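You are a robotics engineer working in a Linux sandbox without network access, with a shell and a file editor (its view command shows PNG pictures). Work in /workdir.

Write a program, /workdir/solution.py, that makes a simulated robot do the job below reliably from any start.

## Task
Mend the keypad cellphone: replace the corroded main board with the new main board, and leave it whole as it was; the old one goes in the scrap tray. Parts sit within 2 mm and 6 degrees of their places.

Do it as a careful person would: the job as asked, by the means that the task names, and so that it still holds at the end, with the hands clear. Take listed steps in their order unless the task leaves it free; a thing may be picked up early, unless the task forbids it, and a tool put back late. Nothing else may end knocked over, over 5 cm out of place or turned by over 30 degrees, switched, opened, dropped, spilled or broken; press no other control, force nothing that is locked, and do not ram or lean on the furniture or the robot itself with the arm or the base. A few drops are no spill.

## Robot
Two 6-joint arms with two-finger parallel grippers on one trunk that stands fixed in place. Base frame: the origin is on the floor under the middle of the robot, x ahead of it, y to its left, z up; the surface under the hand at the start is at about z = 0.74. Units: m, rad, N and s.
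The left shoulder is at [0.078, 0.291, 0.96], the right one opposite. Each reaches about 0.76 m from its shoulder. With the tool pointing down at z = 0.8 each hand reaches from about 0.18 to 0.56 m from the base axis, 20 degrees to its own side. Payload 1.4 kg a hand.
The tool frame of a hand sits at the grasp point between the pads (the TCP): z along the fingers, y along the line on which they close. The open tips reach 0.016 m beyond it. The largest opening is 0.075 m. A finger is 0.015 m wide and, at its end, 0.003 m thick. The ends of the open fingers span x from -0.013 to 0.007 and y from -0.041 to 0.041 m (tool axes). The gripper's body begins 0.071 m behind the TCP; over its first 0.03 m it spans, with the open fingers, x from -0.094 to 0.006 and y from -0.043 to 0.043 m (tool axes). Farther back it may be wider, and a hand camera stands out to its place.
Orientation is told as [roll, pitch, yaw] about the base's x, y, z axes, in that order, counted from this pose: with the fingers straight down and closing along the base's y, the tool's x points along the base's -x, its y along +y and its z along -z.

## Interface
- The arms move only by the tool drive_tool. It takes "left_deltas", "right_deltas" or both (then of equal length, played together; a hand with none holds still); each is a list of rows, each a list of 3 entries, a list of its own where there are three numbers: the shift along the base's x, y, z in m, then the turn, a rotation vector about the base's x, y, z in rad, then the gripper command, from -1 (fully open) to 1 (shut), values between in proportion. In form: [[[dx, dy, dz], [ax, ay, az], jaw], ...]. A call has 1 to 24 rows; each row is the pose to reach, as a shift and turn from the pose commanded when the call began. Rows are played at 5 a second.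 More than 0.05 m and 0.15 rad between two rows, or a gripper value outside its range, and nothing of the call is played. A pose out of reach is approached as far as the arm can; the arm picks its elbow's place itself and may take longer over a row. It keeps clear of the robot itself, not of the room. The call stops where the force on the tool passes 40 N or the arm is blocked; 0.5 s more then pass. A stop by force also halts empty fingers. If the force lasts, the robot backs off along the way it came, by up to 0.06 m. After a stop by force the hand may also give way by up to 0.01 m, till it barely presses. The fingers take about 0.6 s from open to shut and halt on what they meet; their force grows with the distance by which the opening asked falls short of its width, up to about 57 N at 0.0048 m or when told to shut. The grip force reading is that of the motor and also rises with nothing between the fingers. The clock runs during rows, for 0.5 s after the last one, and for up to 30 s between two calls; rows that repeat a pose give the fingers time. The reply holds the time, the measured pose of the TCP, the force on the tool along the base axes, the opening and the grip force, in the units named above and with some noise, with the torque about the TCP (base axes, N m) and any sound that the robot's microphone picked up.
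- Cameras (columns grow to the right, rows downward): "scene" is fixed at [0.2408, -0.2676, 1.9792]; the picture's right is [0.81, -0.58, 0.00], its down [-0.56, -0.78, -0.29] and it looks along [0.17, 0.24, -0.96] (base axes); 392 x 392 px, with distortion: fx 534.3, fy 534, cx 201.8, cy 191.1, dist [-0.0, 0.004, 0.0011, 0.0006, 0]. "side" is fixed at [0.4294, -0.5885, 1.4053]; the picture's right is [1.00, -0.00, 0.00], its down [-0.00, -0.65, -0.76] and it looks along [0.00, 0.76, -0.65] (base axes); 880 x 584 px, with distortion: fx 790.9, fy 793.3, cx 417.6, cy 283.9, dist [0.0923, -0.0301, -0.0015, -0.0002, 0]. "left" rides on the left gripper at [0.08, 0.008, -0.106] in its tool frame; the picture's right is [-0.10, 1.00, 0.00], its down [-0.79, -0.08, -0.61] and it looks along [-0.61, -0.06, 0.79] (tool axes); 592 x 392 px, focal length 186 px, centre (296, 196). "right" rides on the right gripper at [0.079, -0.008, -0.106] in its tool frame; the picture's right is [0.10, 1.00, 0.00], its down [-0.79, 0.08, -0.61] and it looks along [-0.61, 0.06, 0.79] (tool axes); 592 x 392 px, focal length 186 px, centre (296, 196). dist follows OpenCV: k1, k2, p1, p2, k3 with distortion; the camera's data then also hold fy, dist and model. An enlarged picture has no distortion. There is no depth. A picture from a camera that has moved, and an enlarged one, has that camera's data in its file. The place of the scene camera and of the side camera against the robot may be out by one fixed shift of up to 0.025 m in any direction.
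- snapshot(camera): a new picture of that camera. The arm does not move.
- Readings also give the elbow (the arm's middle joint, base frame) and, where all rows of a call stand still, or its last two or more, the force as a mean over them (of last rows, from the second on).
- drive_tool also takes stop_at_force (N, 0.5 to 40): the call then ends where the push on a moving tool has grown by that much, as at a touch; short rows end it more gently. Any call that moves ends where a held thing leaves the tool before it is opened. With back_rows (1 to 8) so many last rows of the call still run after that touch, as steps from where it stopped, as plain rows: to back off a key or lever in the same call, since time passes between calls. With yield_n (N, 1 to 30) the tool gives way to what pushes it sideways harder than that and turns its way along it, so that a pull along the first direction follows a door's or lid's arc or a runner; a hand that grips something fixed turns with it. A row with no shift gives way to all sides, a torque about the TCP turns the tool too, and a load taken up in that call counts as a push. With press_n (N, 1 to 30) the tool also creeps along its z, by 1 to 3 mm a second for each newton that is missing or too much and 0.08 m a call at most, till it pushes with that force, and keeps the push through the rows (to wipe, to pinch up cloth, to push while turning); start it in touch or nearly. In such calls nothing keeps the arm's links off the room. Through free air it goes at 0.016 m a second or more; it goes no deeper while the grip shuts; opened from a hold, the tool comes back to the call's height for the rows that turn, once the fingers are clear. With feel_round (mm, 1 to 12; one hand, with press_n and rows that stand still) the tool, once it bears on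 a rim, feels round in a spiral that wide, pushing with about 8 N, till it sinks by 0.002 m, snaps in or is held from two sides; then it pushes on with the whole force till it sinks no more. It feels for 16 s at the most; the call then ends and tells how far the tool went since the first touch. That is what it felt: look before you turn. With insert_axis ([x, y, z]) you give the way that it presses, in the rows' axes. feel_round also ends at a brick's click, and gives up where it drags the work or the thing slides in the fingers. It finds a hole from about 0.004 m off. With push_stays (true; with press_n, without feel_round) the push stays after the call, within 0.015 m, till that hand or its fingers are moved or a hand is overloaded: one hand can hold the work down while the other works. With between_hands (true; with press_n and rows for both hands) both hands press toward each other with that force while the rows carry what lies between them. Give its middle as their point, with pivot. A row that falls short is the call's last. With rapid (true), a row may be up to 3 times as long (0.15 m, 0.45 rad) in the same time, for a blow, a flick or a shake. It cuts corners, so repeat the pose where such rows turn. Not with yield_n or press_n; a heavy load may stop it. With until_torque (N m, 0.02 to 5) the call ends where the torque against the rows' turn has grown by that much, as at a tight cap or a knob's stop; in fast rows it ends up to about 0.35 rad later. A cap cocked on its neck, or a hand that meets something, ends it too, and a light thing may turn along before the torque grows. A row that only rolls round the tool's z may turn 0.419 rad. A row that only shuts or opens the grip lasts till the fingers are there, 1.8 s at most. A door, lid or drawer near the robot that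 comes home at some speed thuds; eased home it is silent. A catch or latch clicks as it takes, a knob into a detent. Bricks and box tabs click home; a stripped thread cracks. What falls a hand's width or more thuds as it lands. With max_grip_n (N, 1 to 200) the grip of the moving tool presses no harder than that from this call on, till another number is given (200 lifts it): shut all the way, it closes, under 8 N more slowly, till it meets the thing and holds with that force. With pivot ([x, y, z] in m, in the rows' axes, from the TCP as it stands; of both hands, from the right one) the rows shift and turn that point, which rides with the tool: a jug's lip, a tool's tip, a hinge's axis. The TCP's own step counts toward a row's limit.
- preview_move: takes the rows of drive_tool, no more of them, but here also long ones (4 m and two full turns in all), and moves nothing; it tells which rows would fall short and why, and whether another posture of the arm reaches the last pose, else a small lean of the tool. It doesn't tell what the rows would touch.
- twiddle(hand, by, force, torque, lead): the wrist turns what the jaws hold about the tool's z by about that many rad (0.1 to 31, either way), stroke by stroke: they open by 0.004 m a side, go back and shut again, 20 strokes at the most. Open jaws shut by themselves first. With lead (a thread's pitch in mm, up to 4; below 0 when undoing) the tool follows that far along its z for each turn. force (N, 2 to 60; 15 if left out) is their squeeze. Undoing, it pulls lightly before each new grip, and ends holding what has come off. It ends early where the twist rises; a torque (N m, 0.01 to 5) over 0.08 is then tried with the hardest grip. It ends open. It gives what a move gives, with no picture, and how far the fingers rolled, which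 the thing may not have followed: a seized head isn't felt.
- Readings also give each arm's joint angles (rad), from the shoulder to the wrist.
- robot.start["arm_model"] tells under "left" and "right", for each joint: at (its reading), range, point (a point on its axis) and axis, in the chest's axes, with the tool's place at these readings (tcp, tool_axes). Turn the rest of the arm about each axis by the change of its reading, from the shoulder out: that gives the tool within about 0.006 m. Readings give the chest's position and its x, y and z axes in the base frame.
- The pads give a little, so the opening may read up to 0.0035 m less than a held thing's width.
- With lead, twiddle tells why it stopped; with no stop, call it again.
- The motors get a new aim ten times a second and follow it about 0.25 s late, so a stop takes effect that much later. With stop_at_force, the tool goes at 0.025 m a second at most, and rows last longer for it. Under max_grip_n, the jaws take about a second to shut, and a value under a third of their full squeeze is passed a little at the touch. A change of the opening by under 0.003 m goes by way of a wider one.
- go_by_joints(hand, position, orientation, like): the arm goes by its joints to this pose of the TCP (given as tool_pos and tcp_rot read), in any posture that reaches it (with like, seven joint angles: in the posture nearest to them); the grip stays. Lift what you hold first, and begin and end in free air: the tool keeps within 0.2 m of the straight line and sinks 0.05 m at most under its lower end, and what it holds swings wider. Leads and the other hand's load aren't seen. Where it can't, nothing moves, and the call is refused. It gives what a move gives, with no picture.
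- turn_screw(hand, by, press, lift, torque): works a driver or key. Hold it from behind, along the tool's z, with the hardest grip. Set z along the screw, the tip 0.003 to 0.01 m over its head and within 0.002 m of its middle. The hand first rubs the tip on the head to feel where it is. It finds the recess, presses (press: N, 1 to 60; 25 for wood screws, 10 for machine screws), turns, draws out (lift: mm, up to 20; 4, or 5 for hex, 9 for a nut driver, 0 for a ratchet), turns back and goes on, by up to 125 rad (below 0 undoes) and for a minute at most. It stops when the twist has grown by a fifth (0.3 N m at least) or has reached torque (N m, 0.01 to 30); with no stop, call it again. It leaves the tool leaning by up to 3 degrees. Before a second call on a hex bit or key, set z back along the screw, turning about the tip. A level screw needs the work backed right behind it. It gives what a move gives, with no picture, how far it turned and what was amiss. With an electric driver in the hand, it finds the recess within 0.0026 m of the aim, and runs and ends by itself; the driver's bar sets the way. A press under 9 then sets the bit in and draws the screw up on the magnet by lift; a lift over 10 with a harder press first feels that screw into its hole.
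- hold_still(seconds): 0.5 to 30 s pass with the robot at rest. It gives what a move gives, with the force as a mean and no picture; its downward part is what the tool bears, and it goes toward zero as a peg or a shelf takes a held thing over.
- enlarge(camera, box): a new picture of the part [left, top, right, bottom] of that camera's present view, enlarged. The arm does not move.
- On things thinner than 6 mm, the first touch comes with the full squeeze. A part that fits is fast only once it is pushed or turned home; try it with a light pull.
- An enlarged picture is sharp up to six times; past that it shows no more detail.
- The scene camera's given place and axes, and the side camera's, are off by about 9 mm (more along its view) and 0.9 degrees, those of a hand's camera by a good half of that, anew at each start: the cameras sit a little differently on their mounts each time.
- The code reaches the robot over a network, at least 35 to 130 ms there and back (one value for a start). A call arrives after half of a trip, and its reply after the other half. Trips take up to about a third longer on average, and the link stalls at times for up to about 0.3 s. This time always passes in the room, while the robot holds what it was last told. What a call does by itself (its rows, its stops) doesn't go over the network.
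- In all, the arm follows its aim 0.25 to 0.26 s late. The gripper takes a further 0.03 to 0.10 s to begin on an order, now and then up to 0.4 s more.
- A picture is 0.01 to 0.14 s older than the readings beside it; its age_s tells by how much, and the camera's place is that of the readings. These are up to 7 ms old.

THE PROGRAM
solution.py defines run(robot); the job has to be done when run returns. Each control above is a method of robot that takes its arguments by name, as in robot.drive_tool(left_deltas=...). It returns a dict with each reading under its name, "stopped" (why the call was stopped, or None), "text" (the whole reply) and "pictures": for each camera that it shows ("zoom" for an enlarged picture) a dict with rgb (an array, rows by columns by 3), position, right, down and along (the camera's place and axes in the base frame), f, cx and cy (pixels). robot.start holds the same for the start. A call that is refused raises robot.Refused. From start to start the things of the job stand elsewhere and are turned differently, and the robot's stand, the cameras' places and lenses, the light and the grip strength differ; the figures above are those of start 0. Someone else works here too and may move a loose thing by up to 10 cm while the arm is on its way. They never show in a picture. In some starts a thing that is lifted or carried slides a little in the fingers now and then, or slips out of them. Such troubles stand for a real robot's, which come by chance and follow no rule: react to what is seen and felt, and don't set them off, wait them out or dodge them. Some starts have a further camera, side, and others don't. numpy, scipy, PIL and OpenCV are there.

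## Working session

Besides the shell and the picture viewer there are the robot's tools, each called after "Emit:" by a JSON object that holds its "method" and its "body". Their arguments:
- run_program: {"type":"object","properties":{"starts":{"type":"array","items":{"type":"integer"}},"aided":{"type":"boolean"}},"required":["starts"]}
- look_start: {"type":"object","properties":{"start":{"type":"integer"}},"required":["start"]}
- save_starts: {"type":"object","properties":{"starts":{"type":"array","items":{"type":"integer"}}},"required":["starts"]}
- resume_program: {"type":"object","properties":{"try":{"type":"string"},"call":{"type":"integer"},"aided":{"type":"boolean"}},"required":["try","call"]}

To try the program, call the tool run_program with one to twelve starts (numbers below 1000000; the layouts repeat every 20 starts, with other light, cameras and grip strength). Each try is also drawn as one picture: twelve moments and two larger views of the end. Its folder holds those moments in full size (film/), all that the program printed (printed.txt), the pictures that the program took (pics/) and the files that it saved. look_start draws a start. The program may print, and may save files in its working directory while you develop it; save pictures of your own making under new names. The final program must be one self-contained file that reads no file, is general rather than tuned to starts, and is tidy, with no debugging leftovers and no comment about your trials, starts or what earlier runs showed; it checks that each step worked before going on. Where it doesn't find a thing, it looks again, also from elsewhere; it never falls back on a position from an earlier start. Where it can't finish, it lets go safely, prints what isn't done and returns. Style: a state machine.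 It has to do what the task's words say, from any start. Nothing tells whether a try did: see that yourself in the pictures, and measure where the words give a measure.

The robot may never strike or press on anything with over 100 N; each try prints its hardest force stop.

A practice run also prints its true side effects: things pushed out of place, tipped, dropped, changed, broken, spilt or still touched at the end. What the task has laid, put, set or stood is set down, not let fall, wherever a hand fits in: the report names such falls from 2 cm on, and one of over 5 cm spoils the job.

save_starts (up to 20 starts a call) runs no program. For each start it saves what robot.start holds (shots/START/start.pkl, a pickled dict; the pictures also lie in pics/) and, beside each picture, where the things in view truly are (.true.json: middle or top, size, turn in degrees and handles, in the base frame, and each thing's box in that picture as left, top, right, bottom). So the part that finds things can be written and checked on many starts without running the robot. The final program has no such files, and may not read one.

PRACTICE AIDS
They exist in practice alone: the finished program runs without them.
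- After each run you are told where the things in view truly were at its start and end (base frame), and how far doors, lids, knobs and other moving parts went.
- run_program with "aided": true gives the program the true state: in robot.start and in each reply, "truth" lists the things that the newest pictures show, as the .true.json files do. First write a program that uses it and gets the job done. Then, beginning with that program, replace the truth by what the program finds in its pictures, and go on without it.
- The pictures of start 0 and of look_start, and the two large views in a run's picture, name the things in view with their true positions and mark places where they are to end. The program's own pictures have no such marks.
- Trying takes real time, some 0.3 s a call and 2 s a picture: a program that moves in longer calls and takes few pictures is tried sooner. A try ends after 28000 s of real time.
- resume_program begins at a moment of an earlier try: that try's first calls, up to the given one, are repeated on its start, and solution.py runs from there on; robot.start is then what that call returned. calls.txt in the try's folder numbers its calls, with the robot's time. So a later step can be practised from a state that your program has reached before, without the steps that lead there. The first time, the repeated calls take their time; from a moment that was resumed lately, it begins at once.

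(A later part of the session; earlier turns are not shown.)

```bash
cd /workdir/dev; cat p5_task.py
```

```text
# ---------------------------------------------------------------- what is where

# seat: the part's pose in the phone; guide: the height over the seat at which it meets the part below; play: how far
# off it still goes in; handle: where the fingertips go; widths: the grip for each yaw; spot: where it can wait.
Handling = namedtuple("Handling", "seat guide play handle widths spot")
CAN_WIDTHS = {90: 26, 0: 20, -90: 26, 180: 20}
HANDLING = {
    COVER: Handling(shift(0, -0.2, 24.1), 11.5, 1.0, (0, 0, 4.5), {90: 54, -90: 54}, shift(-190, 5, 0)),
    FRAME: Handling(shift(0, 0.5, 24.6), 7.0, 0.8, (0, 16, 2.6), {90: 47, -90: 47}, shift(-110, 0, 7)),
    OLD: Handling(shift(-0.2, 0.4, 24), 5.0, 1.3, (0, 18, 2.0), CAN_WIDTHS, shift(0, 0, 29)),
    NEW: Handling(shift(-0.2, 0.4, 24), 5.0, 1.3, (0, 18, 2.0), CAN_WIDTHS, shift(135, 0, 7)),
}
STACK = (NEW, FRAME, COVER)


def grasp_pose(part, yaw, pitch):
    """The tool's pose in the part's frame, with the lowest corner of the fingertips at the handle's height."""
    pose = turn(Z, yaw) @ turn(Y, -pitch) @ DOWN
    tip = moved(pose, Hand.TIP)
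    pose[:3, 3] = np.array(HANDLING[part].handle) - [*tip.mean(axis=0)[:2], tip[:, 2].min()]
    return pose


def misfit(part, pose, seat):
    """How far a part's corners are beside their places at the most, and how far above them."""
    corners = part.corners(np.eye(4))[::2]
    error = moved(inv(seat) @ pose, corners) - corners
    return np.abs(error[:, :2]).max(), error[:, 2].max()


def find_phone(camera):
    """The holder's pose in the base frame, from the orange cover in a camera's view; None if it isn't seen."""
    picture = camera.snapshot()
    hue, saturation, value = cv2.split(cv2.cvtColor(np.clip(picture.rgb / 255, 0, 1), cv2.COLOR_RGB2HSV))
    orange = (hue > 10) & (hue < 42) & (saturation > 0.5) & (value > 0.2)
    _, _, stats, middles = cv2.connectedComponentsWithStats(orange.astype(np.uint8))
    blobs = []
    for area, middle in zip(stats[1:, cv2.CC_STAT_AREA], middles[1:]):
        ray = picture.pose[:3, :3] @ picture.rays(middle)
        depth = (TABLE_HEIGHT + 39 - picture.pose[2, 3]) / min(ray[2], -0.1)
        share = area * (depth / picture.f) ** 2 / (COVER.size[0] * COVER.size[1])
        if 0.25 < share < 3:
            blobs.append((abs(np.log(share)), middle, depth, picture.pose[:3, 3] + depth * ray))
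    for _, middle, depth, point in sorted(blobs, key=lambda blob: blob[0])[:4]:
        close = camera.enlarge(middle + np.array([[-1, -1], [1, 1]]) * 120 * picture.f / depth)
        guess = inv(picture.pose) @ shift(*point - 15 * Z)
        cover = locate([close], COVER, [guess], Screen(camera.fingers()), (20, 20, 20, 2, 2, 20), 35, 180, 2.0, 6)
        screen = Screen(camera.fingers(), [(cover.pose, COVER)])
        holder = refine([close], BENCH, cover.pose @ inv(HANDLING[COVER].seat), screen, (3, 3, 3, 1, 1, 1))
        if cover.good and holder.good:
            pose = picture.pose @ holder.pose
            pose[:3, 3] += (pose[:3, 3] - picture.pose[:3, 3]) * (
                (TABLE_HEIGHT - pose[2, 3]) / (pose[2, 3] - picture.pose[2, 3]))
            return levelled(pose), inv(holder.pose)
    return None


class World:
    """Where the things are in the bench frame, whose origin is under the middle of the phone."""

    def __init__(self):
        self.lying = {BENCH: np.eye(4), TRAY: shift(255), NEW: HANDLING[NEW].spot}
        self.lying.update({part: HANDLING[part].seat for part in (OLD, FRAME, COVER)})
        self.held = self.hand = self.grip = None
        self.overseers = []

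    def __getitem__(self, thing):
        return self.hand.pose @ self.grip if thing is self.held else self.lying[thing]

    def __setitem__(self, thing, pose):
        self.lying[thing] = shift(z=-pose[2, 3]) @ levelled(pose) if thing is TRAY else pose
        if thing is self.held:
            self.grip = inv(self.hand.pose) @ pose

    def take(self, hand, part):
        self.held, self.hand, self.grip = part, hand, inv(hand.pose) @ self.lying[part]

    def leave(self):
        if self.held:
            self.lying[self.held], self.held = self[self.held], None

    def lose(self):
        """The held part has fallen onto what lies under it."""
        part, pose = self.held, levelled(self[self.held])
        pose[2, 3] = min(pose[2, 3], self.top(pose[:3, 3], 0, part))
        self.lying[part], self.held = pose, None

    def top(self, point, margin, but):
        """The height of the highest thing within a margin round a point."""
        return max([0] + [thing.corners(self[thing])[:, 2].max() for thing in self.lying if thing is not but
                          and np.all(np.abs(moved(inv(self[thing]), point)[:2]) < thing.size[:2] / 2 + margin)])

    def screen(self, camera, but):
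        view = inv(camera.eye)
        return Screen(camera.fingers(), [(view @ self[thing], thing) for thing in self.lying if thing is not but])

    def register(self, hand, pictures, radius):
        """Correct the hand's pose by the holder as its camera sees it."""
        view = inv(hand.eye)
        guesses = [view @ shift(*hand.eye[:3, 3] * lift / norm(view[:3, 3]))
                   for lift in ((0, -15, 15, -30, 30) if radius > 20 else (0,))]
        doubt = np.array([1, 1, 1, 0.3, 0.3, 0.3]) * min(radius, 12)
        fit = locate(pictures, BENCH, guesses, self.screen(hand, BENCH), doubt, radius, radius / 8, 1.5 + radius / 50)
        if fit.good:
            hand.correct(inv(fit.pose))
        return fit.good

    def sight(self, camera, pictures, thing, radius):
        """Update a thing's pose if the pictures show it within a radius of where it was."""
        screen, guess = self.screen(camera, thing), inv(camera.eye) @ self[thing]
        fit = locate(pictures, thing, [guess], screen, (5, 5, 5, 4, 4, 4), radius, radius / 2)
        if fit.good:
            self[thing] = camera.eye @ fit.pose
        return fit

    def look(self, hand, thing, radius=6):
        """Locate the hand and a thing that should be about where it was."""
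        area = thing.corners(self[thing], radius)
        if norm(self[thing][:2, 3]) < 40:
            pictures = [hand.close_up(np.vstack([area, BENCH.corners(np.eye(4), 3)]))]
        else:
            pictures = [hand.close_up(area), hand.snapshot()]
        self.register(hand, pictures[::-1], radius)
        return self.sight(hand, pictures, thing, radius)

    def scan(self, camera, thing, middle):
        """Search for a thing at any heading and height round a point, then confirm it in a close-up."""
        before = self[thing]
        picture = camera.close_up(thing.corners(shift(*middle), 110))
        guesses = [shift(*middle, height) for height in ((0,) if thing is TRAY else (3, 14, 27))]
        guesses = [inv(camera.eye) @ guess for guess in guesses]
        fit = locate([picture], thing, guesses, self.screen(camera, thing), (9, 9, 9, 7, 7, 7), 125, 180, 3.0, 8,
                     inv(camera.eye) @ before)
        if fit.count > 25:
            self[thing] = camera.eye @ fit.pose
            if self.sight(camera, [camera.close_up(thing.corners(self[thing], 20))], thing, 8).good:
                return True
        self[thing] = before
        return False


# ---------------------------------------------------------------- the job

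class Repair:
    """The state machine: each state is a method that returns the next state."""
    SETBACKS, APPROACHES = 8, 50

    def __init__(self, robot):
        self.robot, self.world = robot, World()
        self.hands = [Hand(robot, "left"), Hand(robot, "right")]
        self.hand = self.part = self.purpose = self.grasp = self.width = None
        self.clicked, self.checked = set(), set()
        self.setbacks, self.approaches, self.deeper = 0, 0, dict.fromkeys(HANDLING, 0.0)

    def run(self):
        state = self.begin
        while state:
            try:
                state = state()
            except (Trouble, self.robot.Refused) as trouble:
                print(f"{state.__name__}: {trouble}")
                self.setbacks += 1
                state = None if state == self.give_up else self.recover

    # what holds

    def on_phone(self, part):
        return np.all(np.abs(self.world[part][:2, 3]) < (60, 120))

    def seated(self, part):
        beside, above = misfit(part, self.world[part], HANDLING[part].seat)
        return beside < 1.7 and above < 1.7 and (part is NEW or part in self.clicked)

    def scrapped(self):
        corners = OLD.corners(inv(self.world[TRAY]) @ self.world[OLD])
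        return np.all(np.abs(corners[:, :2]) < TRAY.size[:2] / 2 + 2) and corners[:, 2].min() < 14

    def achieved(self):
        if self.purpose == "fit":
            return self.seated(self.part)
        return self.scrapped() if self.purpose == "scrap" else not self.on_phone(self.part)

    def destination(self):
        if self.purpose == "scrap":
            tray = self.world[TRAY]
            return tray @ shift(z=4) @ turn(Z, 180 * (abs(heading(tray)) > 90))
        return HANDLING[self.part].seat if self.purpose == "fit" else HANDLING[self.part].spot

    def carry_height(self):
        return HANDLING[self.part].seat[2, 3] + HANDLING[self.part].guide + 8

    def plan(self, places):
        """The hand, grasp and width that serve the part at these places with the fingers most upright."""
        part, options = self.part, []
        for hand in self.hands:
            for yaw, width in HANDLING[part].widths.items():
                options += [(abs(pitch) + 3 * (yaw != 90), hand, grasp_pose(part, yaw, pitch), width)
                            for pitch in range(-15, 52, 3)]
        best, lowest = None, np.inf
        for cost, hand, grasp, width in sorted(options, key=lambda option: option[0]):
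            if cost >= lowest:
                break
            room = np.inf
            for pose in [shift(z=lift) @ place @ grasp for place in places for lift in (0, 32)]:
                camera = moved(pose, CAMERA_BODY)
                clear = camera[2] - 22 > self.world.top(camera, 25, part)
                room = min(room, hand.room(pose) if clear else -1)
                if room < 0.02:
                    break
            else:
                cost += 60 * max(0, 0.16 - room) / 0.16 * (0.4 if cost < 20 else 0.1)
                if cost < lowest:
                    best, lowest = (hand, grasp, width), cost
        if not best:
            raise Trouble(f"no hand reaches the {part.name}")
        self.hand, self.grasp, self.width = best

    def holding(self):
        return self.world.held is not None and abs(self.hand.opening - self.width) < 3.5

    def check_hold(self):
        if not self.holding():
            self.world.lose()
            raise Trouble(f"the {self.part.name} slipped out of the fingers")

    def watch_held(self):
        """Locate the held part, which may have slid in the fingers."""
        self.check_hold()
        if not any(self.world.look(self.hand, self.part, radius).good for radius in (6, 16)):
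            raise Trouble(f"the {self.part.name} isn't seen in the fingers")

    def find(self, thing):
        """Locate a thing with the hand's camera, else with the others; tells whether it lay about where it was."""
        world, before = self.world, self.world[thing]
        middle = before[:2, 3]
        if thing is TRAY:
            seen = any(world.scan(camera, thing, middle) for camera in world.overseers + [self.hand])
        else:
            fit = world.look(self.hand, thing, 12)
            seen = (fit.good and fit.support > 0.8
                    or any(world.scan(camera, thing, middle) for camera in [self.hand] + world.overseers))
        if not seen and not world.held:
            self.hand.park()
            if any(world.scan(camera, thing, spot) for spot in (middle, (0, -20), (200, -20), (-200, -20))
                   for camera in world.overseers):
                return False
        if not seen:
            raise Trouble(f"the {thing.name} isn't found")
        return norm((world[thing] - before)[:2, 3]) < 12 and abs(np.sin(np.radians(heading(inv(before) @ world[thing])))) < 0.15

    def hoist(self):
        """Raise the held part straight up to where it clears everything; tells whether it got there."""
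        hand, world = self.hand, self.world
        height = max(self.carry_height(), world.top(world[self.part][:3, 3], 40, self.part) + 6)
        for _ in range(3):
            if world[self.part][2, 3] > height - 3.5:
                return True
            raised = levelled(world[self.part])
            raised[2, 3] = height
            hand.go(raised @ inv(world.grip), (5, 2.5, 3), 3, 5.0)
            self.watch_held()
        return False

    def over(self, place):
        """Carry the held part to over a place."""
        self.hand.go(shift(z=self.carry_height() - place[2, 3]) @ place @ inv(self.world.grip), (4, 3, 2), 3, 18.0)

    def bring(self, tool):
        """Take the empty hand to a pose over the bench, with the other hand out of the way."""
        hand = self.hand
        for other in self.hands:
            if other is not hand:
                other.park()
        if not hand.registered:
            self.acquaint(hand)
        if not hand.near(tool, (20, 60, 12)):
            hand.rise(SAFE_HEIGHT)
            hand.go(shift(z=max(0, SAFE_HEIGHT - moved(tool, Hand.TIP)[:, 2].min())) @ tool, (8, 8, 4), 2)
        hand.go(tool)

    def acquaint(self, hand):
        """Calibrate a hand's camera and find the holder with it, from well above the phone."""
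        for aside, back in ((0, 40), (40, 70), (-40, 70), (0, 110)):
            views = [shift(aside, -back, 105) @ turn(Z, 90) @ turn(Y, -pitch) @ DOWN for pitch in range(0, 70, 5)]
            hand.go(next((view for view in views if hand.room(view) > 0.05), views[-1]), (10, 10, 5), 2)
            if (hand.calibrated or hand.calibrate()) and self.world.register(hand, [hand.snapshot()], 55):
                for other in self.hands:
                    if not other.registered:
                        other.offset = hand.offset
                hand.registered = True
                return
        raise Trouble(f"the {hand.name} camera doesn't make out its fingers and the holder")

    # states

    def begin(self):
        for hand in self.hands:
            hand.park()
        fixed = [Camera(self.robot, name) for name in ("scene", "side") if name in self.robot.start["pictures"]]
        bench = None
        for camera in fixed + self.hands:
            found = find_phone(camera) if camera in fixed or bench is None else None
            if found:
                bench = found[0] if bench is None else bench
                if camera in fixed:
                    camera.eye = found[1]
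                    self.world.overseers.append(camera)
        if bench is None:
            raise Trouble("the phone isn't seen")
        for hand in self.hands:
            hand.bench = bench
        for thing in (TRAY, NEW):
            any(self.world.scan(camera, thing, self.world[thing][:2, 3]) for camera in self.world.overseers)
        return self.decide

    def decide(self):
        """Choose the next part to move: whatever lies on the place of the part that is due comes off first."""
        if OLD in self.checked:
            due = next((part for part in STACK if part not in self.checked), None)
            if due is None:
                return self.finish
            above = STACK[STACK.index(due) + 1:]
        else:
            due, above = OLD, STACK[1:]
        self.part = next((part for part in reversed(above) if self.on_phone(part)), due)
        self.purpose = "clear" if self.part is not due else "scrap" if due is OLD else "fit"
        return self.approach

    def approach(self):
        """Hover over the part and look at it; this also checks a part that has just been put down."""
        part, world = self.part, self.world
        self.approaches += 1
        if self.approaches > self.APPROACHES:
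            return self.give_up
        there = norm((world[part] - self.destination())[:2, 3]) < 10
        self.plan([world[part]] if there else [world[part], self.destination()])
        self.bring(shift(z=32) @ levelled(world[part]) @ self.grasp)
        if not self.find(part):
            return self.decide
        if not self.achieved():
            return self.reach
        if self.purpose != "clear":
            self.checked.add(part)
        return self.decide

    def reach(self):
        """Lower the open fingers round the part's handle, first to just over it."""
        hand, part, world = self.hand, self.part, self.world
        hand.set_jaw(self.width + 16)
        for height, within in ((part.size[2] + 3, (1.5, 2.5, 1.2)), (0, (1.5, 1.0, 1.2))):
            grasp = shift(z=height - self.deeper[part]) @ self.grasp
            for _ in range(5):
                hand.go(world[part] @ grasp, within, 4, 6.0)
                if not world.look(hand, part).good:
                    raise Trouble(f"the {part.name} is lost from sight")
                if hand.near(world[part] @ grasp, np.array(within) * 1.5):
                    break
            else:
                raise Trouble(f"the fingers don't get round the {part.name}")
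        return self.grip

    def grip(self):
        hand, part, world = self.hand, self.part, self.world
        hand.push(2 if part in (OLD, NEW) else -2)
        hand.set_jaw(0, max_grip_n=30)
        if abs(hand.opening - self.width) > 2.5:
            self.deeper[part] += 1.5 * np.sign(self.width - hand.opening)
            raise Trouble(f"the fingers closed to {hand.opening:.0f} mm on the {part.name}")
        world.look(hand, part)
        if hand.tip_height < world[part][2, 3] + 0.5 and part not in (OLD, NEW):
            self.deeper[part] -= 1
            raise Trouble(f"the fingers are too deep on the {part.name}")
        world.take(hand, part)
        self.clicked.discard(part)
        return self.carry

    def carry(self):
        if not self.hoist():
            raise Trouble(f"the {self.part.name} doesn't come up")
        for _ in range(4):
            self.over(self.destination())
            self.watch_held()
            if self.purpose != "scrap" or self.find(TRAY):
                return self.fit if self.purpose == "fit" else self.set_down
        raise Trouble("the scrap tray doesn't stay put")

    def set_down(self):
        hand, world = self.hand, self.world
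        hand.go(shift(z=9) @ self.destination() @ inv(world.grip), (3, 3, 1.5), 3, 8.0)
        self.check_hold()
        if not hand.touch_down(25):
            raise Trouble(f"the {self.part.name} meets no ground")
        return self.release

    def fit(self):
        """Lower the part by sight while it is over its seat, and rub round where it catches on a rim."""
        hand, part, world = self.hand, self.part, self.world
        seat, guide, play = HANDLING[part][:3]
        if part is FRAME:
            seat = shift(*(world[NEW] - HANDLING[NEW].seat)[:2, 3]) @ seat
        hand.lag, hand.sounds = np.zeros(6), ""
        last, wiggles = np.eye(4), 0
        for _ in range(26):
            pose = world[part]
            beside, above = misfit(part, pose, seat)
            height = pose[2, 3] - seat[2, 3]
            if beside < 1.5 and above < 3.0:
                return self.press
            if hand.lag[2] < -6.5 and beside < play + 0.8 and wiggles < 5:
                wiggles += 1
                hand.wiggle(1.6 + 0.5 * wiggles)
            else:
                free = beside < play or height < guide - 3 or abs(height - guide) < 1.2 and beside < play + 0.8
                sink = min(height + 1, 3.5) if free else np.clip(0.6 * (height - guide - 2.5), 0, 4)
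                sink = min(sink, (8 if beside < play + 0.8 else 3) + hand.lag[2])
                gain = 1.4 if norm((pose - last)[:2, 3]) < 0.35 and beside < 2.5 else 0.8
                hand.step(shift(z=height - sink / gain) @ seat @ inv(world.grip), gain)
            last = pose
            self.watch_held()
        raise Trouble(f"the {part.name} doesn't go into its seat")

    def press(self):
        hand, part = self.hand, self.part
        for depth in (8,) if part is NEW else (16, 28):
            hand.press(depth)
            if "snap" in hand.sounds or "click" in hand.sounds:
                self.clicked.add(part)
                break
        else:
            self.deeper[part] -= 0.7 * (part is not NEW)
        return self.release

    def release(self):
        hand = self.hand
        self.world.leave()
        hand.set_jaw(self.width + 12)
        hand.rise(hand.tip_height + 28)
        return self.approach

    def recover(self):
        """After a setback: put down what is held, get clear, and go on from what is where."""
        if self.setbacks > self.SETBACKS:
            return self.give_up
        if self.hand is None:
            return self.begin
        self.put_aside()
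        return self.decide

    def put_aside(self):
        hand, world = self.hand, self.world
        if self.holding():
            hand.go(shift(z=max(0, self.carry_height() - world[self.part][2, 3])) @ hand.pose, (5, 3, 3), 4, 5.0)
            self.over(HANDLING[self.part].spot)
            hand.touch_down(70)
        world.leave()
        if not hand.parked:
            hand.set_jaw(max(hand.opening, self.width) + 12)
            hand.rise(SAFE_HEIGHT)

    def finish(self):
        for hand in self.hands:
            hand.park()
        print("The phone has its new main board and is closed; the corroded board is in the scrap tray.")

    def give_up(self):
        print("Not done:", ", ".join(f"{part.name} not in place" for part in (OLD, *STACK) if part not in self.checked))
        if self.hand:
            self.put_aside()
            self.hand.park()


def run(robot):
    Repair(robot).run()
```

```bash
cd /workdir/dev; cat dbg.py; cat rp.py; cat lg.sh; cat sm.py; cat vt.py; ls ../runs; ls ../runs/017*
```

```text
# ---- dev logging
import time as _t
np.set_printoptions(precision=1,suppress=True,linewidth=220)
_T={'t':0,'n':0}
def _wrap(cls,name,after):
    f=getattr(cls,name)
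    def g(*a,**k):
        r=f(*a,**k); after(r,*a,**k); return r
    g.__name__=name; setattr(cls,name,g)
_locate=locate
_last={}
_rec=[]
def locate(pictures,model,guesses,screen,*a):
    f=_locate(pictures,model,guesses,screen,*a); _last[model]=f
    _rec.append(dict(n=_T['n'],pics=[(p.seq,p.gains) for p in pictures],model=_nm(model),guesses=guesses,hulls=screen.hulls,things=[(p,_nm(m)) for p,m in screen.things],args=a,pose=f.pose,support=f.support,count=f.count))
    return f
_T['p']=0
def _seq(r,*a,**k): r.seq=_T['p']; _T['p']+=1
_wrap(Camera,'snapshot',_seq); _wrap(Camera,'enlarge',_seq)
def _nm(m): return {BENCH:'bench',COVER:'cover',FRAME:'frame',OLD:'old',NEW:'new',TRAY:'tray'}[m]
def _look(r,w,hand,thing,radius=6):
    b,f=_last[BENCH],_last[thing]
    ref=HANDLING[thing].seat if thing in HANDLING and norm(w[thing][:2,3])<40 else np.eye(4)
    print(f"  #{_T['n']} look {_nm(thing)} b{b.support:.2f}/{b.count} p{f.support:.2f}/{f.count}",twist(inv(ref)@w[thing]),'tool',moved(inv(w[thing])@hand.pose,Hand.TIP.mean(0)),f'lag {hand.lag[2]:.0f} Fz',hand.reply[hand.name+'_contact_force'][2],'' if r.good else 'NOT SEEN')
_wrap(World,'look',_look)
_wrap(World,'scan',lambda r,w,c,t,m: print(f"  #{_T['n']} scan {c.name} {_nm(t)} {r} {_last[t].support:.2f}/{_last[t].count}",twist(w[t])))
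def _play(r,h,ch,**k):
    _T['t']=h.reply['time_s']
    x=[x for x in h.reply['text'].split('\n') if not x.startswith(('left_','right_','time_s','chest')) and 'allow a turn' not in x and x.strip()]
    if x: print(f"  #{_T['n']} >",h.name,str(x)[:260],'F',h.reply[h.name+'_contact_force'])
_wrap(Hand,'play',_play)
_wrap(Hand,'wiggle',lambda r,h,q: print('  wiggle',q))
_wrap(Hand,'calibrate',lambda r,h: print('  calibrate',h.name,r,h.mount[:3,3],f"{_last['f'].support:.2f}/{_last['f'].count}"))
_ff=find_fingers
def find_fingers(*a):
    _last['f']=_ff(*a); return _last['f']
_wrap(Repair,'acquaint',lambda r,s,h: print('  bench',twist(h.bench),'offset',h.offset,'lean',twist(h.lean)[3:],f'{_last[BENCH].support:.2f}/{_last[BENCH].count}'))
_wrap(Repair,'plan',lambda r,s,p: print('  plan',s.hand.name,f'yaw {heading(s.grasp@DOWN):.0f} pitch {tilt(s.grasp@DOWN):.0f} room',[round(s.hand.room(q@s.grasp),2) for q in p]))
for _n in 'begin approach reach grip carry set_down fit press release recover finish give_up'.split():
    def _mk(n,f):
        def g(s):
            print(f"#{_T['n']} t={_T['t']:.0f} {n.upper()}",_nm(s.part) if s.part else '',s.purpose or ''); return f(s)
        g.__name__=n; return g
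    setattr(Repair,_n,_mk(_n,getattr(Repair,_n)))
class _Count:
    def __init__(s,r): s._r=r; s.start=r.start; s.Refused=r.Refused
    def __getattr__(s,n):
        def f(**k):
            r=getattr(s._r,n)(**k); _T['n']+=1; return r
        return f
_print=print; _log=[]
def print(*a): _log.append(' '.join(str(x) for x in a))
def run(robot):
    try: Repair(_Count(robot)).run()
    finally:
        import pickle; pickle.dump(_rec,open('rec.pkl','wb'))
        open('log.txt','w').write('\n'.join(_log)+'\n')
        _print('\n'.join(l for l in _log if not l.startswith(('#','  ')))[-900:])
# replay helpers: R=Run(n); R.show([(call,'old'),...])
from vt import *
import pickle
MOD=dict(bench=BENCH,cover=COVER,frame=FRAME,old=OLD,new=NEW,tray=TRAY)
class Run:
    def __init__(s,n):
        s.d=rd(n); s.rec=pickle.load(open(s.d+'/rec.pkl','rb'))
        s.files=[f[:-4] for f in sorted(glob.glob(s.d+'/pics/*.png'),key=lambda f:int(os.path.basename(f).split('_')[0])) if '/000_' not in f]
    def get(s,n,m): return [r for r in s.rec if r['n']==n and r['model']==m][-1]
    def pics(s,r): return [Picture(shot(s.files[q]),g) for q,g in r['pics']]
    def screen(s,r,M=MOD): return Screen(r['hulls'],[(p,M[m]) for p,m in r['things']])
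    def again(s,r,M=MOD): return locate(s.pics(r),M[r['model']],r['guesses'],s.screen(r,M),*r['args'])
    def im(s,n,ms,k=1.35,wide=False,redo=False):
        im=None
        for m in ms.split():
            r=s.get(n,m); p=sorted(s.pics(r),key=lambda p:p.f*(1 if wide else -1))[0]
            pose=r['pose']
            if redo: f=s.again(r); pose=f.pose; print(n,m,round(f.support,2),f.count)
            a=draw(p,[(MOD[m],pose)],s.screen(r),k)
            if im is None: im=a; base=draw(p,[],None,k)
            else: d=(a!=base).any(2); im[d]=a[d]
        cv2.putText(im,f'#{n}',(4,16),0,.5,(0,255,255),1); return im
if __name__=='__main__':
    R=Run(int(sys.argv[1]) if sys.argv[1].isdigit() else sys.argv[1])
    save([R.im(int(a.split(':')[0]),a.split(':')[1].replace(',',' '),float(os.environ.get('K',1.35)),'w' in a.split(':')[2:],'r' in a.split(':')[2:]) for a in sys.argv[2:]],int(os.environ.get('C',2)))
#!/bin/bash
# lg.sh RUNPREFIX [from-pattern] [n]  : compact log
f=$(ls -d /workdir/runs/$1* | head -1)/log.txt
awk -v p="${2:-BEGIN}" '$0~p{f=1} f' $f | sed 's/  */ /g; s/look //; s/\[ /[/g' | cut -c1-170 | head -${3:-400}
# one-line-per-state summary of runs
import sys,glob,re
for a in sys.argv[1:]:
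  for d in sorted(glob.glob(f'/workdir/runs/{a}*')):
    try: L=open(d+'/log.txt').read().splitlines()
    except FileNotFoundError: print(d,'no log'); continue
    out=[];cur=None
    for l in L:
        if l.startswith('#'):
            w=l.split(); out.append([w[2][:3]+(':'+w[3][:3] if len(w)>3 and w[2] in('APPROACH',) else '')+(w[0] if w[2] in ('APPROACH','FIT') else ''),0,''])
        elif ' look ' in l: out[-1][1]+=1; out[-1][2]+='?'*('NOT SEEN' in l)
        elif ' scan ' in l: out[-1][2]+='s' if 'True' in l else 'S'
        elif 'wiggle' in l: out[-1][2]+='w'
        elif 'plan' in l: w=l.split(); out[-1][2]+=f'({w[1][0]}{w[3]}/{w[5]})'
        elif ' > ' in l:
            m=re.search(r"heard: ([a-z ,]*)",l); out[-1][2]+=f"<{m.group(1)}>" if m else ''
            if 'stopped' in l or not m: out[-1][2]+='<'+l.split('[',1)[1][:90]+'>'
        elif 'calibrate' in l: out[-1][2]+='c'+l.split()[-1]+('' if 'True' in l else '!')
        elif not l.startswith(' '): out[-1][2]+=' {'+l[:90]+'}'
    print(d.split('/')[-1],' '.join(f'{a}{"." +str(b) if b>1 else ""}{c}' for a,b,c in out)); print()
import json,glob,os,sys
for f in ['p1_base','p2a_model','p2b_parts','p3_vision','p4_arm']: exec(open(f'/workdir/dev/{f}.py').read())
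np.set_printoptions(precision=2,suppress=True,linewidth=200)
def shot(f):
    p=json.load(open(f+'.json')); p['rgb']=cv2.imread(f+'.png')[:,:,::-1].copy(); return p
def rd(run): return glob.glob(f'/workdir/runs/{run:03d}_*' if isinstance(run,int) else f'/workdir/runs/{run}')[0]
def rp(run,n): return glob.glob(rd(run)+f'/pics/{n:03d}_*.png')[0][:-4]
def pic(run,n,g=None): return Picture(shot(rp(run,n)),g)
def draw(p,items,screen=None,k=2):
    im=cv2.resize(np.clip(p.rgb,0,255).astype(np.uint8)[:,:,::-1],None,fx=k,fy=k,interpolation=cv2.INTER_CUBIC).copy()
    for model,pose in items:
        sc=screen or Screen()
        sc=Screen(sc.hulls,[t for t in sc.things if t[1] is not model])
        idx,pts,t,a=outline_of(model,pose,sc)
        i2,nr,noise=measure([p],model,pose,sc,0.8)
        ok=set(i2[np.abs(misses(model,pose,i2,nr)[1])<1.5*noise]) if len(i2) else set()
        for i,q in zip(idx,p.project(pts)):
            if abs(q).max()<5000: cv2.circle(im,tuple(int(v) for v in np.round(((q+.5)*k-.5)*16)),20,(0,255,0) if i in ok else (255,0,255),-1,cv2.LINE_AA,4)
    return im
def rect(p,pose,z,x0,x1,y0,y1,k=6,grid=10):
    xs,ys=np.meshgrid(np.arange(x0,x1,1/k),np.arange(y1,y0,-1/k))
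    px=p.project(moved(pose,np.stack([xs,ys,0*xs+z],-1)))
    im=np.clip(p.sample(px),0,255).astype(np.uint8)[:,:,::-1].copy()
    ov=im.copy()
    for x in range(int(np.ceil(x0/grid)*grid),int(x1),grid):
        cv2.line(ov,(int((x-x0)*k),0),(int((x-x0)*k),im.shape[0]),(0,255,255),1); cv2.putText(im,str(x),(int((x-x0)*k)+2,12),0,.4,(0,255,255));cv2.putText(ov,str(x),(int((x-x0)*k)+2,12),0,.4,(0,255,255))
    for y in range(int(np.ceil(y0/grid)*grid),int(y1),grid):
        cv2.line(ov,(0,int((y1-y)*k)),(im.shape[1],int((y1-y)*k)),(0,255,255),1); cv2.putText(im,str(y),(2,int((y1-y)*k)-2),0,.4,(0,255,255));cv2.putText(ov,str(y),(2,int((y1-y)*k)-2),0,.4,(0,255,255))
    return cv2.addWeighted(im,.65,ov,.35,0)
def save(ims,cols=None,f='/workdir/pics/m.png'):
    cols=cols or len(ims); h=max(i.shape[0] for i in ims); w=max(i.shape[1] for i in ims)
    M=np.zeros((h*((len(ims)+cols-1)//cols),w*cols,3),np.uint8)
    for n,i in enumerate(ims): M[n//cols*h:n//cols*h+i.shape[0],n%cols*w:n%cols*w+i.shape[1]]=i
    cv2.imwrite(f,M)
def H(x,y): return shift(x,y,748)@turn(Z,-45)
002_start12
003_start12
004_start0
005_start0
006_start0
007_start0
008_start0
009_start0
010_start0
011_start12
011_start2
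012_start12
013_start12
014_start12
015_start0
016_start0
017_start0
017_start11
017_start2
017_start4
../runs/017_start0:
calls.txt
film
film.png
log.txt
pics
printed.txt
rec.pkl
solution.py

../runs/017_start11:
calls.txt
film
film.png
log.txt
pics
printed.txt
rec.pkl
solution.py

../runs/017_start2:
calls.txt
film
film.png
log.txt
pics
printed.txt
rec.pkl
solution.py

../runs/017_start4:
calls.txt
film
film.png
log.txt
pics
printed.txt
rec.pkl
solution.py
```

```bash
cd /workdir/dev; python3 sm.py 017; ./lg.sh 017_start4 "APPROACH old" 80
```

```text
017_start0 BEGss APP:cov#10(l90/0)c0.89/102 REA.2 GRI CAR.2<pop> SET REL APP:cov#42(l90/0) APP:fra#45(l90/0) REA.2 GRI CAR.2<pop> SET REL APP:fra#78(l90/0) APP:old#81(r90/21)c0.93/106 REA.2 GRI CAR.3Ss SET REL APP:old#124(r90/21)?SSs APP:old#135(r90/21)?SSSSSS {approach: the corroded main board isn't found} REC APP:old#154(r90/21)?SSSSSS {approach: the corroded main board isn't found} REC APP:old#173(r90/21)?SSSSSS {approach: the corroded main board isn't found} REC APP:old#192(r90/21)?SSSSSS {approach: the corroded main board isn't found} REC APP:old#211(r90/21)?SSSSSS {approach: the corroded main board isn't found} REC APP:old#229(r90/21)?SSSSSS {approach: the corroded main board isn't found} REC APP:old#248(r90/21)?SSSSSS {approach: the corroded main board isn't found} REC APP:old#267(r90/21) APP:new#271(r90/21) REA.4 GRI CAR.2 FIT#305.11<"right hand out of reach, approached as far as the arm can: row 1 (row 1: the arm can't ta><"right hand out of reach, approached as far as the arm can: row 1 (row 1: the arm can't ta><"right hand out of reach, approached as far as the arm can: row 1 (row 1: the arm can't ta><"right hand out of reach, approached as far as the arm can: row 1 (row 1: the arm can't ta><"right hand out of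 reach, approached as far as the arm can: row 1 (row 1: the arm can't ta><"right hand out of reach, approached as far as the arm can: row 1 (row 1: the arm can't ta><"right hand out of reach, approached as far as the arm can: row 1 (row 1: the arm can't ta><"right hand out of reach, approached as far as the arm can: row 1 (row 1: the arm can't ta><"right hand out of reach, approached as far as the arm can: row 1 (row 1: the arm can't ta><"right hand out of reach, approached as far as the arm can: row 1 (row 1: the arm can't ta><"right hand out of reach, approached as far as the arm can: row 1 (row 1: the arm can't ta> {fit: the new main board slipped out of the fingers} REC<"right hand out of reach, approached as far as the arm can: row 1 (row 1: the arm can't ta> APP:new#332(l90/0)?s APP:new#337(l0/0) REA.2 GRI CAR.2 FIT#357.4 PRE REL APP:new#369(l90/0) APP:fra#372(l90/0) REA.2 GRI CAR<'stopped in row 7 (left hand): the held thing left the tool; the commanded pose is now the> {carry: the inner frame slipped out of the fingers} REC GIV {Not done: inner frame not in place, back cover not in place}

017_start11 BEGss APP:cov#11(l90/0)c0.80/86 REA.2 GRI CAR.2<pop> SET REL APP:cov#44(l90/0) APP:fra#47(l90/0) REA.2 GRI CAR.2<pop> SET REL APP:fra#79(l90/0)s APP:old#84(r90/48)c0.79/90s REA? {reach: the corroded main board is lost from sight} REC APP:old#101(r90/48)?s REA.3? {reach: the corroded main board is lost from sight} REC APP:old#120(r90/48)s REA.2? {reach: the corroded main board is lost from sight} REC APP:old#133(r90/48)s REA.2? {reach: the corroded main board is lost from sight} REC APP:old#146(r90/48)s REA.2? {reach: the corroded main board is lost from sight} REC APP:old#161(r90/48)s REA.2? {reach: the corroded main board is lost from sight} REC APP:old#173(r90/48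)s REA.2? {reach: the corroded main board is lost from sight} REC APP:old#186(r90/48)s REA.2? {reach: the corroded main board is lost from sight} REC APP:old#201(r90/48)s REA.2? {reach: the corroded main board is lost from sight} REC GIV {Not done: corroded main board not in place, new main board not in place, inner frame not i}

017_start2 BEGss APP:cov#10(l90/0)c0.79/83 REA.2 GRI CAR.2<pop> SET REL APP:cov#43(l90/0) APP:fra#46(l90/0) REA.2 GRI CAR.2<pop> SET REL APP:fra#77(l90/0) APP:old#80(r90/51)c0.81/92s REA.2? {reach: the corroded main board is lost from sight} REC APP:old#102 {approach: no hand reaches the corroded main board} REC APP:old#103 {approach: no hand reaches the corroded main board} REC APP:old#104 {approach: no hand reaches the corroded main board} REC APP:old#105 {approach: no hand reaches the corroded main board} REC APP:old#106 {approach: no hand reaches the corroded main board} REC APP:old#107 {approach: no hand reaches the corroded main board} REC APP:old#108 {approach: no hand reaches the corroded main board} REC APP:old#109 {approach: no hand reaches the corroded main board} REC GIV {Not done: corroded main board not in place, new main board not in place, inner frame not i}

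017_start4 BEGss APP:cov#11(l90/0)c0.70/80!c0.92/105 REA.2 GRI CAR.2<pop> SET REL APP:cov#48(l90/0) APP:fra#51(l90/0) REA.2 GRI CAR.2<pop> SET REL APP:fra#80(l90/0) APP:old#83(r90/21)c0.90/103 REA.2 GRI CAR.2Ss SET REL APP:old#124(r90/21)?SSs APP:old#135(r90/24)?s APP:old#141(r90/24)?SSSSSS {approach: the corroded main board isn't found} REC APP:old#166(r90/21)?SSSSSS {approach: the corroded main board isn't found} REC APP:old#186(r90/21)?SSSSSS {approach: the corroded main board isn't found} REC APP:old#206(r90/21)?SSSSSS {approach: the corroded main board isn't found} REC APP:old#225(r90/21)?SSSSSS {approach: the corroded main board isn't found} REC APP:old#244(r90/21)?SSSSSS {approach: the corroded main board isn't found} REC APP:old#263(r90/21)?SSSSSS {approach: the corroded main board isn't found} REC APP:old#282(r90/21)?SSSSSS {approach: the corroded main board isn't found} REC APP:old#300(r90/21)?SSSSSS {approach: the corroded main board isn't found} REC GIV {Not done: corroded main board not in place, new main board not in place, inner frame not i}

#83 t=81 APPROACH old scrap
 plan right yaw 90 pitch 21 room [0.14, 0.11]
 calibrate right True [84.6 -4.9 -102.7] 0.90/103
 bench [373.8 138. 745. 0. 0. -45.5] offset [27.9 -5.5 -6.8] lean [-3.4 -1. -2.3] 0.67/197
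 #91 old b0.69/156 p0.89/158 [0.3 -0. 0.1 -0.2 0.5 0.1] tool [1.3 16.9 33.3] lag -5 Fz 0.5 
#91 t=99 REACH old scrap
 #95 old b0.81/143 p0.84/142 [0.2 0. -0.1 -0.3 0.1 0.1] tool [0.2 18.4 16.3] lag -5 Fz 0.7 
 #97 old b0.82/144 p0.72/108 [0.1 0.3 -0.1 -0. 0.5 0.1] tool [-0.2 17.7 4.3] lag -5 Fz 1.0 
#97 t=104 GRIP old scrap
 #100 old b0.86/160 p0.84/87 [-0.1 0.6 0.1 -0.2 0.1 0. ] tool [0. 19.7 4.1] lag -7 Fz 1.3 
#100 t=107 CARRY old scrap
 #104 old b0.89/150 p0.82/85 [-0.1 -2.2 11.6 -0.6 0.2 0.1] tool [0. 20.2 3.9] lag 6 Fz -0.5 
 #108 old b0.38/48 p0.88/92 [254.2 1.2 39.7 0.2 0.3 0. ] tool [-0. 20.1 4. ] lag -1 Fz -1.1 
 #110 scan scene tray False 0.41/67 [254.7 1.5 0. 0. 0. 0.2]
 #112 scan right tray True 1.00/77 [263.9 1.2 0. 0. 0. 0.1]
#112 t=116 SET_DOWN old scrap
#121 t=127 RELEASE old scrap
#124 t=130 APPROACH old scrap
 plan right yaw 90 pitch 21 room [0.13]
 #127 old b0.62/66 p0.41/19 [264.2 3.5 1.3 0.3 -0.1 0.3] tool [14.1 18.2 31.7] lag 7 Fz -1.9 NOT SEEN
 #129 scan right old False 0.85/39 [264.2 3.5 1.3 0.3 -0.1 0.3]
 #131 scan scene old False 0.20/36 [264.2 3.5 1.3 0.3 -0.1 0.3]
 #135 scan scene old True 0.71/131 [260.6 2.3 9.6 1.1 12.1 0.5]
#135 t=147 APPROACH old scrap
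 plan right yaw 90 pitch 24 room [0.11]
 #139 old b0.65/86 p0.40/32 [260.6 2.3 9.6 1.1 12.1 0.5] tool [-10.3 9.4 35.1] lag 1 Fz -0.4 NOT SEEN
 #141 scan right old True 0.86/62 [279. -1.8 -0.1 2.7 -2.2 -4.3]
#141 t=160 APPROACH old scrap
 plan right yaw 90 pitch 24 room [0.17, 0.09]
 #151 old b0.65/75 p0.67/31 [279. -1.8 -0.1 2.7 -2.2 -4.3] tool [0.3 41.9 24.8] lag 8 Fz 0.2 NOT SEEN
 #153 scan right old False 0.40/42 [279. -1.8 -0.1 2.7 -2.2 -4.3]
 #155 scan scene old False 0.22/39 [279. -1.8 -0.1 2.7 -2.2 -4.3]
 #160 scan scene old False 0.58/80 [279. -1.8 -0.1 2.7 -2.2 -4.3]
 #162 scan scene old False 0.42/81 [279. -1.8 -0.1 2.7 -2.2 -4.3]
 #164 scan scene old False 0.58/80 [279. -1.8 -0.1 2.7 -2.2 -4.3]
 #166 scan scene old False 0.13/21 [279. -1.8 -0.1 2.7 -2.2 -4.3]
approach: the corroded main board isn't found
#166 t=187 RECOVER old scrap
#166 t=187 APPROACH old scrap
 plan right yaw 90 pitch 21 room [0.22, 0.16]
 #172 old b0.60/73 p0.42/43 [279. -1.8 -0.1 2.7 -2.2 -4.3] tool [0.6 20.1 35.1] lag 3 Fz 0.5 NOT SEEN
 #174 scan right old False 0.48/54 [279. -1.8 -0.1 2.7 -2.2 -4.3]
 #176 scan scene old False 0.22/40 [279. -1.8 -0.1 2.7 -2.2 -4.3]
 #180 scan scene old False 0.58/80 [279. -1.8 -0.1 2.7 -2.2 -4.3]
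 #182 scan scene old False 0.42/81 [279. -1.8 -0.1 2.7 -2.2 -4.3]
 #184 scan scene old False 0.58/80 [279. -1.8 -0.1 2.7 -2.2 -4.3]
 #186 scan scene old False 0.13/22 [279. -1.8 -0.1 2.7 -2.2 -4.3]
approach: the corroded main board isn't found
#186 t=219 RECOVER old scrap
#186 t=219 APPROACH old scrap
 plan right yaw 90 pitch 21 room [0.22, 0.16]
 #190 old b0.59/72 p0.45/52 [279. -1.8 -0.1 2.7 -2.2 -4.3] tool [1. 18.9 35.8] lag -1 Fz 1.9 NOT SEEN
 #192 scan right old False 0.43/55 [279. -1.8 -0.1 2.7 -2.2 -4.3]
 #194 scan scene old False 0.34/74 [279. -1.8 -0.1 2.7 -2.2 -4.3]
 #200 scan scene old False 0.58/80 [279. -1.8 -0.1 2.7 -2.2 -4.3]
 #202 scan scene old False 0.42/81 [279. -1.8 -0.1 2.7 -2.2 -4.3]
 #204 scan scene old False 0.59/82 [279. -1.8 -0.1 2.7 -2.2 -4.3]
 #206 scan scene old False 0.14/23 [279. -1.8 -0.1 2.7 -2.2 -4.3]
approach: the corroded main board isn't found
#206 t=250 RECOVER old scrap
#206 t=250 APPROACH old scrap
 plan right yaw 90 pitch 21 room [0.22, 0.16]
 #210 old b0.58/71 p0.55/39 [279. -1.8 -0.1 2.7 -2.2 -4.3] tool [1.5 19.4 35.7] lag 1 Fz 0.7 NOT SEEN
 #212 scan right old False 0.46/52 [279. -1.8 -0.1 2.7 -2.2 -4.3]
 #214 scan scene old False 0.22/40 [279. -1.8 -0.1 2.7 -2.2 -4.3]
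 #219 scan scene old False 0.57/79 [279. -1.8 -0.1 2.7 -2.2 -4.3]
 #221 scan scene old False 0.43/83 [279. -1.8 -0.1 2.7 -2.2 -4.3]
 #223 scan scene old False 0.58/81 [279. -1.8 -0.1 2.7 -2.2 -4.3]
 #225 scan scene old False 0.11/18 [279. -1.8 -0.1 2.7 -2.2 -4.3]
approach: the corroded main board isn't found
#225 t=280 RECOVER old scrap
#225 t=280 APPROACH old scrap
 plan right yaw 90 pitch 21 room [0.22, 0.16]
 #229 old b0.57/70 p0.44/56 [279. -1.8 -0.1 2.7 -2.2 -4.3] tool [0.4 20.2 37.4] lag -2 Fz 1.1 NOT SEEN
 #231 scan right old False 0.45/51 [279. -1.8 -0.1 2.7 -2.2 -4.3]
 #233 scan scene old False 0.21/40 [279. -1.8 -0.1 2.7 -2.2 -4.3]
 #238 scan scene old False 0.58/81 [279. -1.8 -0.1 2.7 -2.2 -4.3]
 #240 scan scene old False 0.43/55 [279. -1.8 -0.1 2.7 -2.2 -4.3]
 #242 scan scene old False 0.57/79 [279. -1.8 -0.1 2.7 -2.2 -4.3]
 #244 scan scene old False 0.13/22 [279. -1.8 -0.1 2.7 -2.2 -4.3]
```

```bash
cd /workdir/dev; K=1.1 C=3 python3 rp.py 017_start4 97:old 108:old 112:tray 127:old 135:old 141:old 151:old 160:old 172:old
```

```text
(no output)
```

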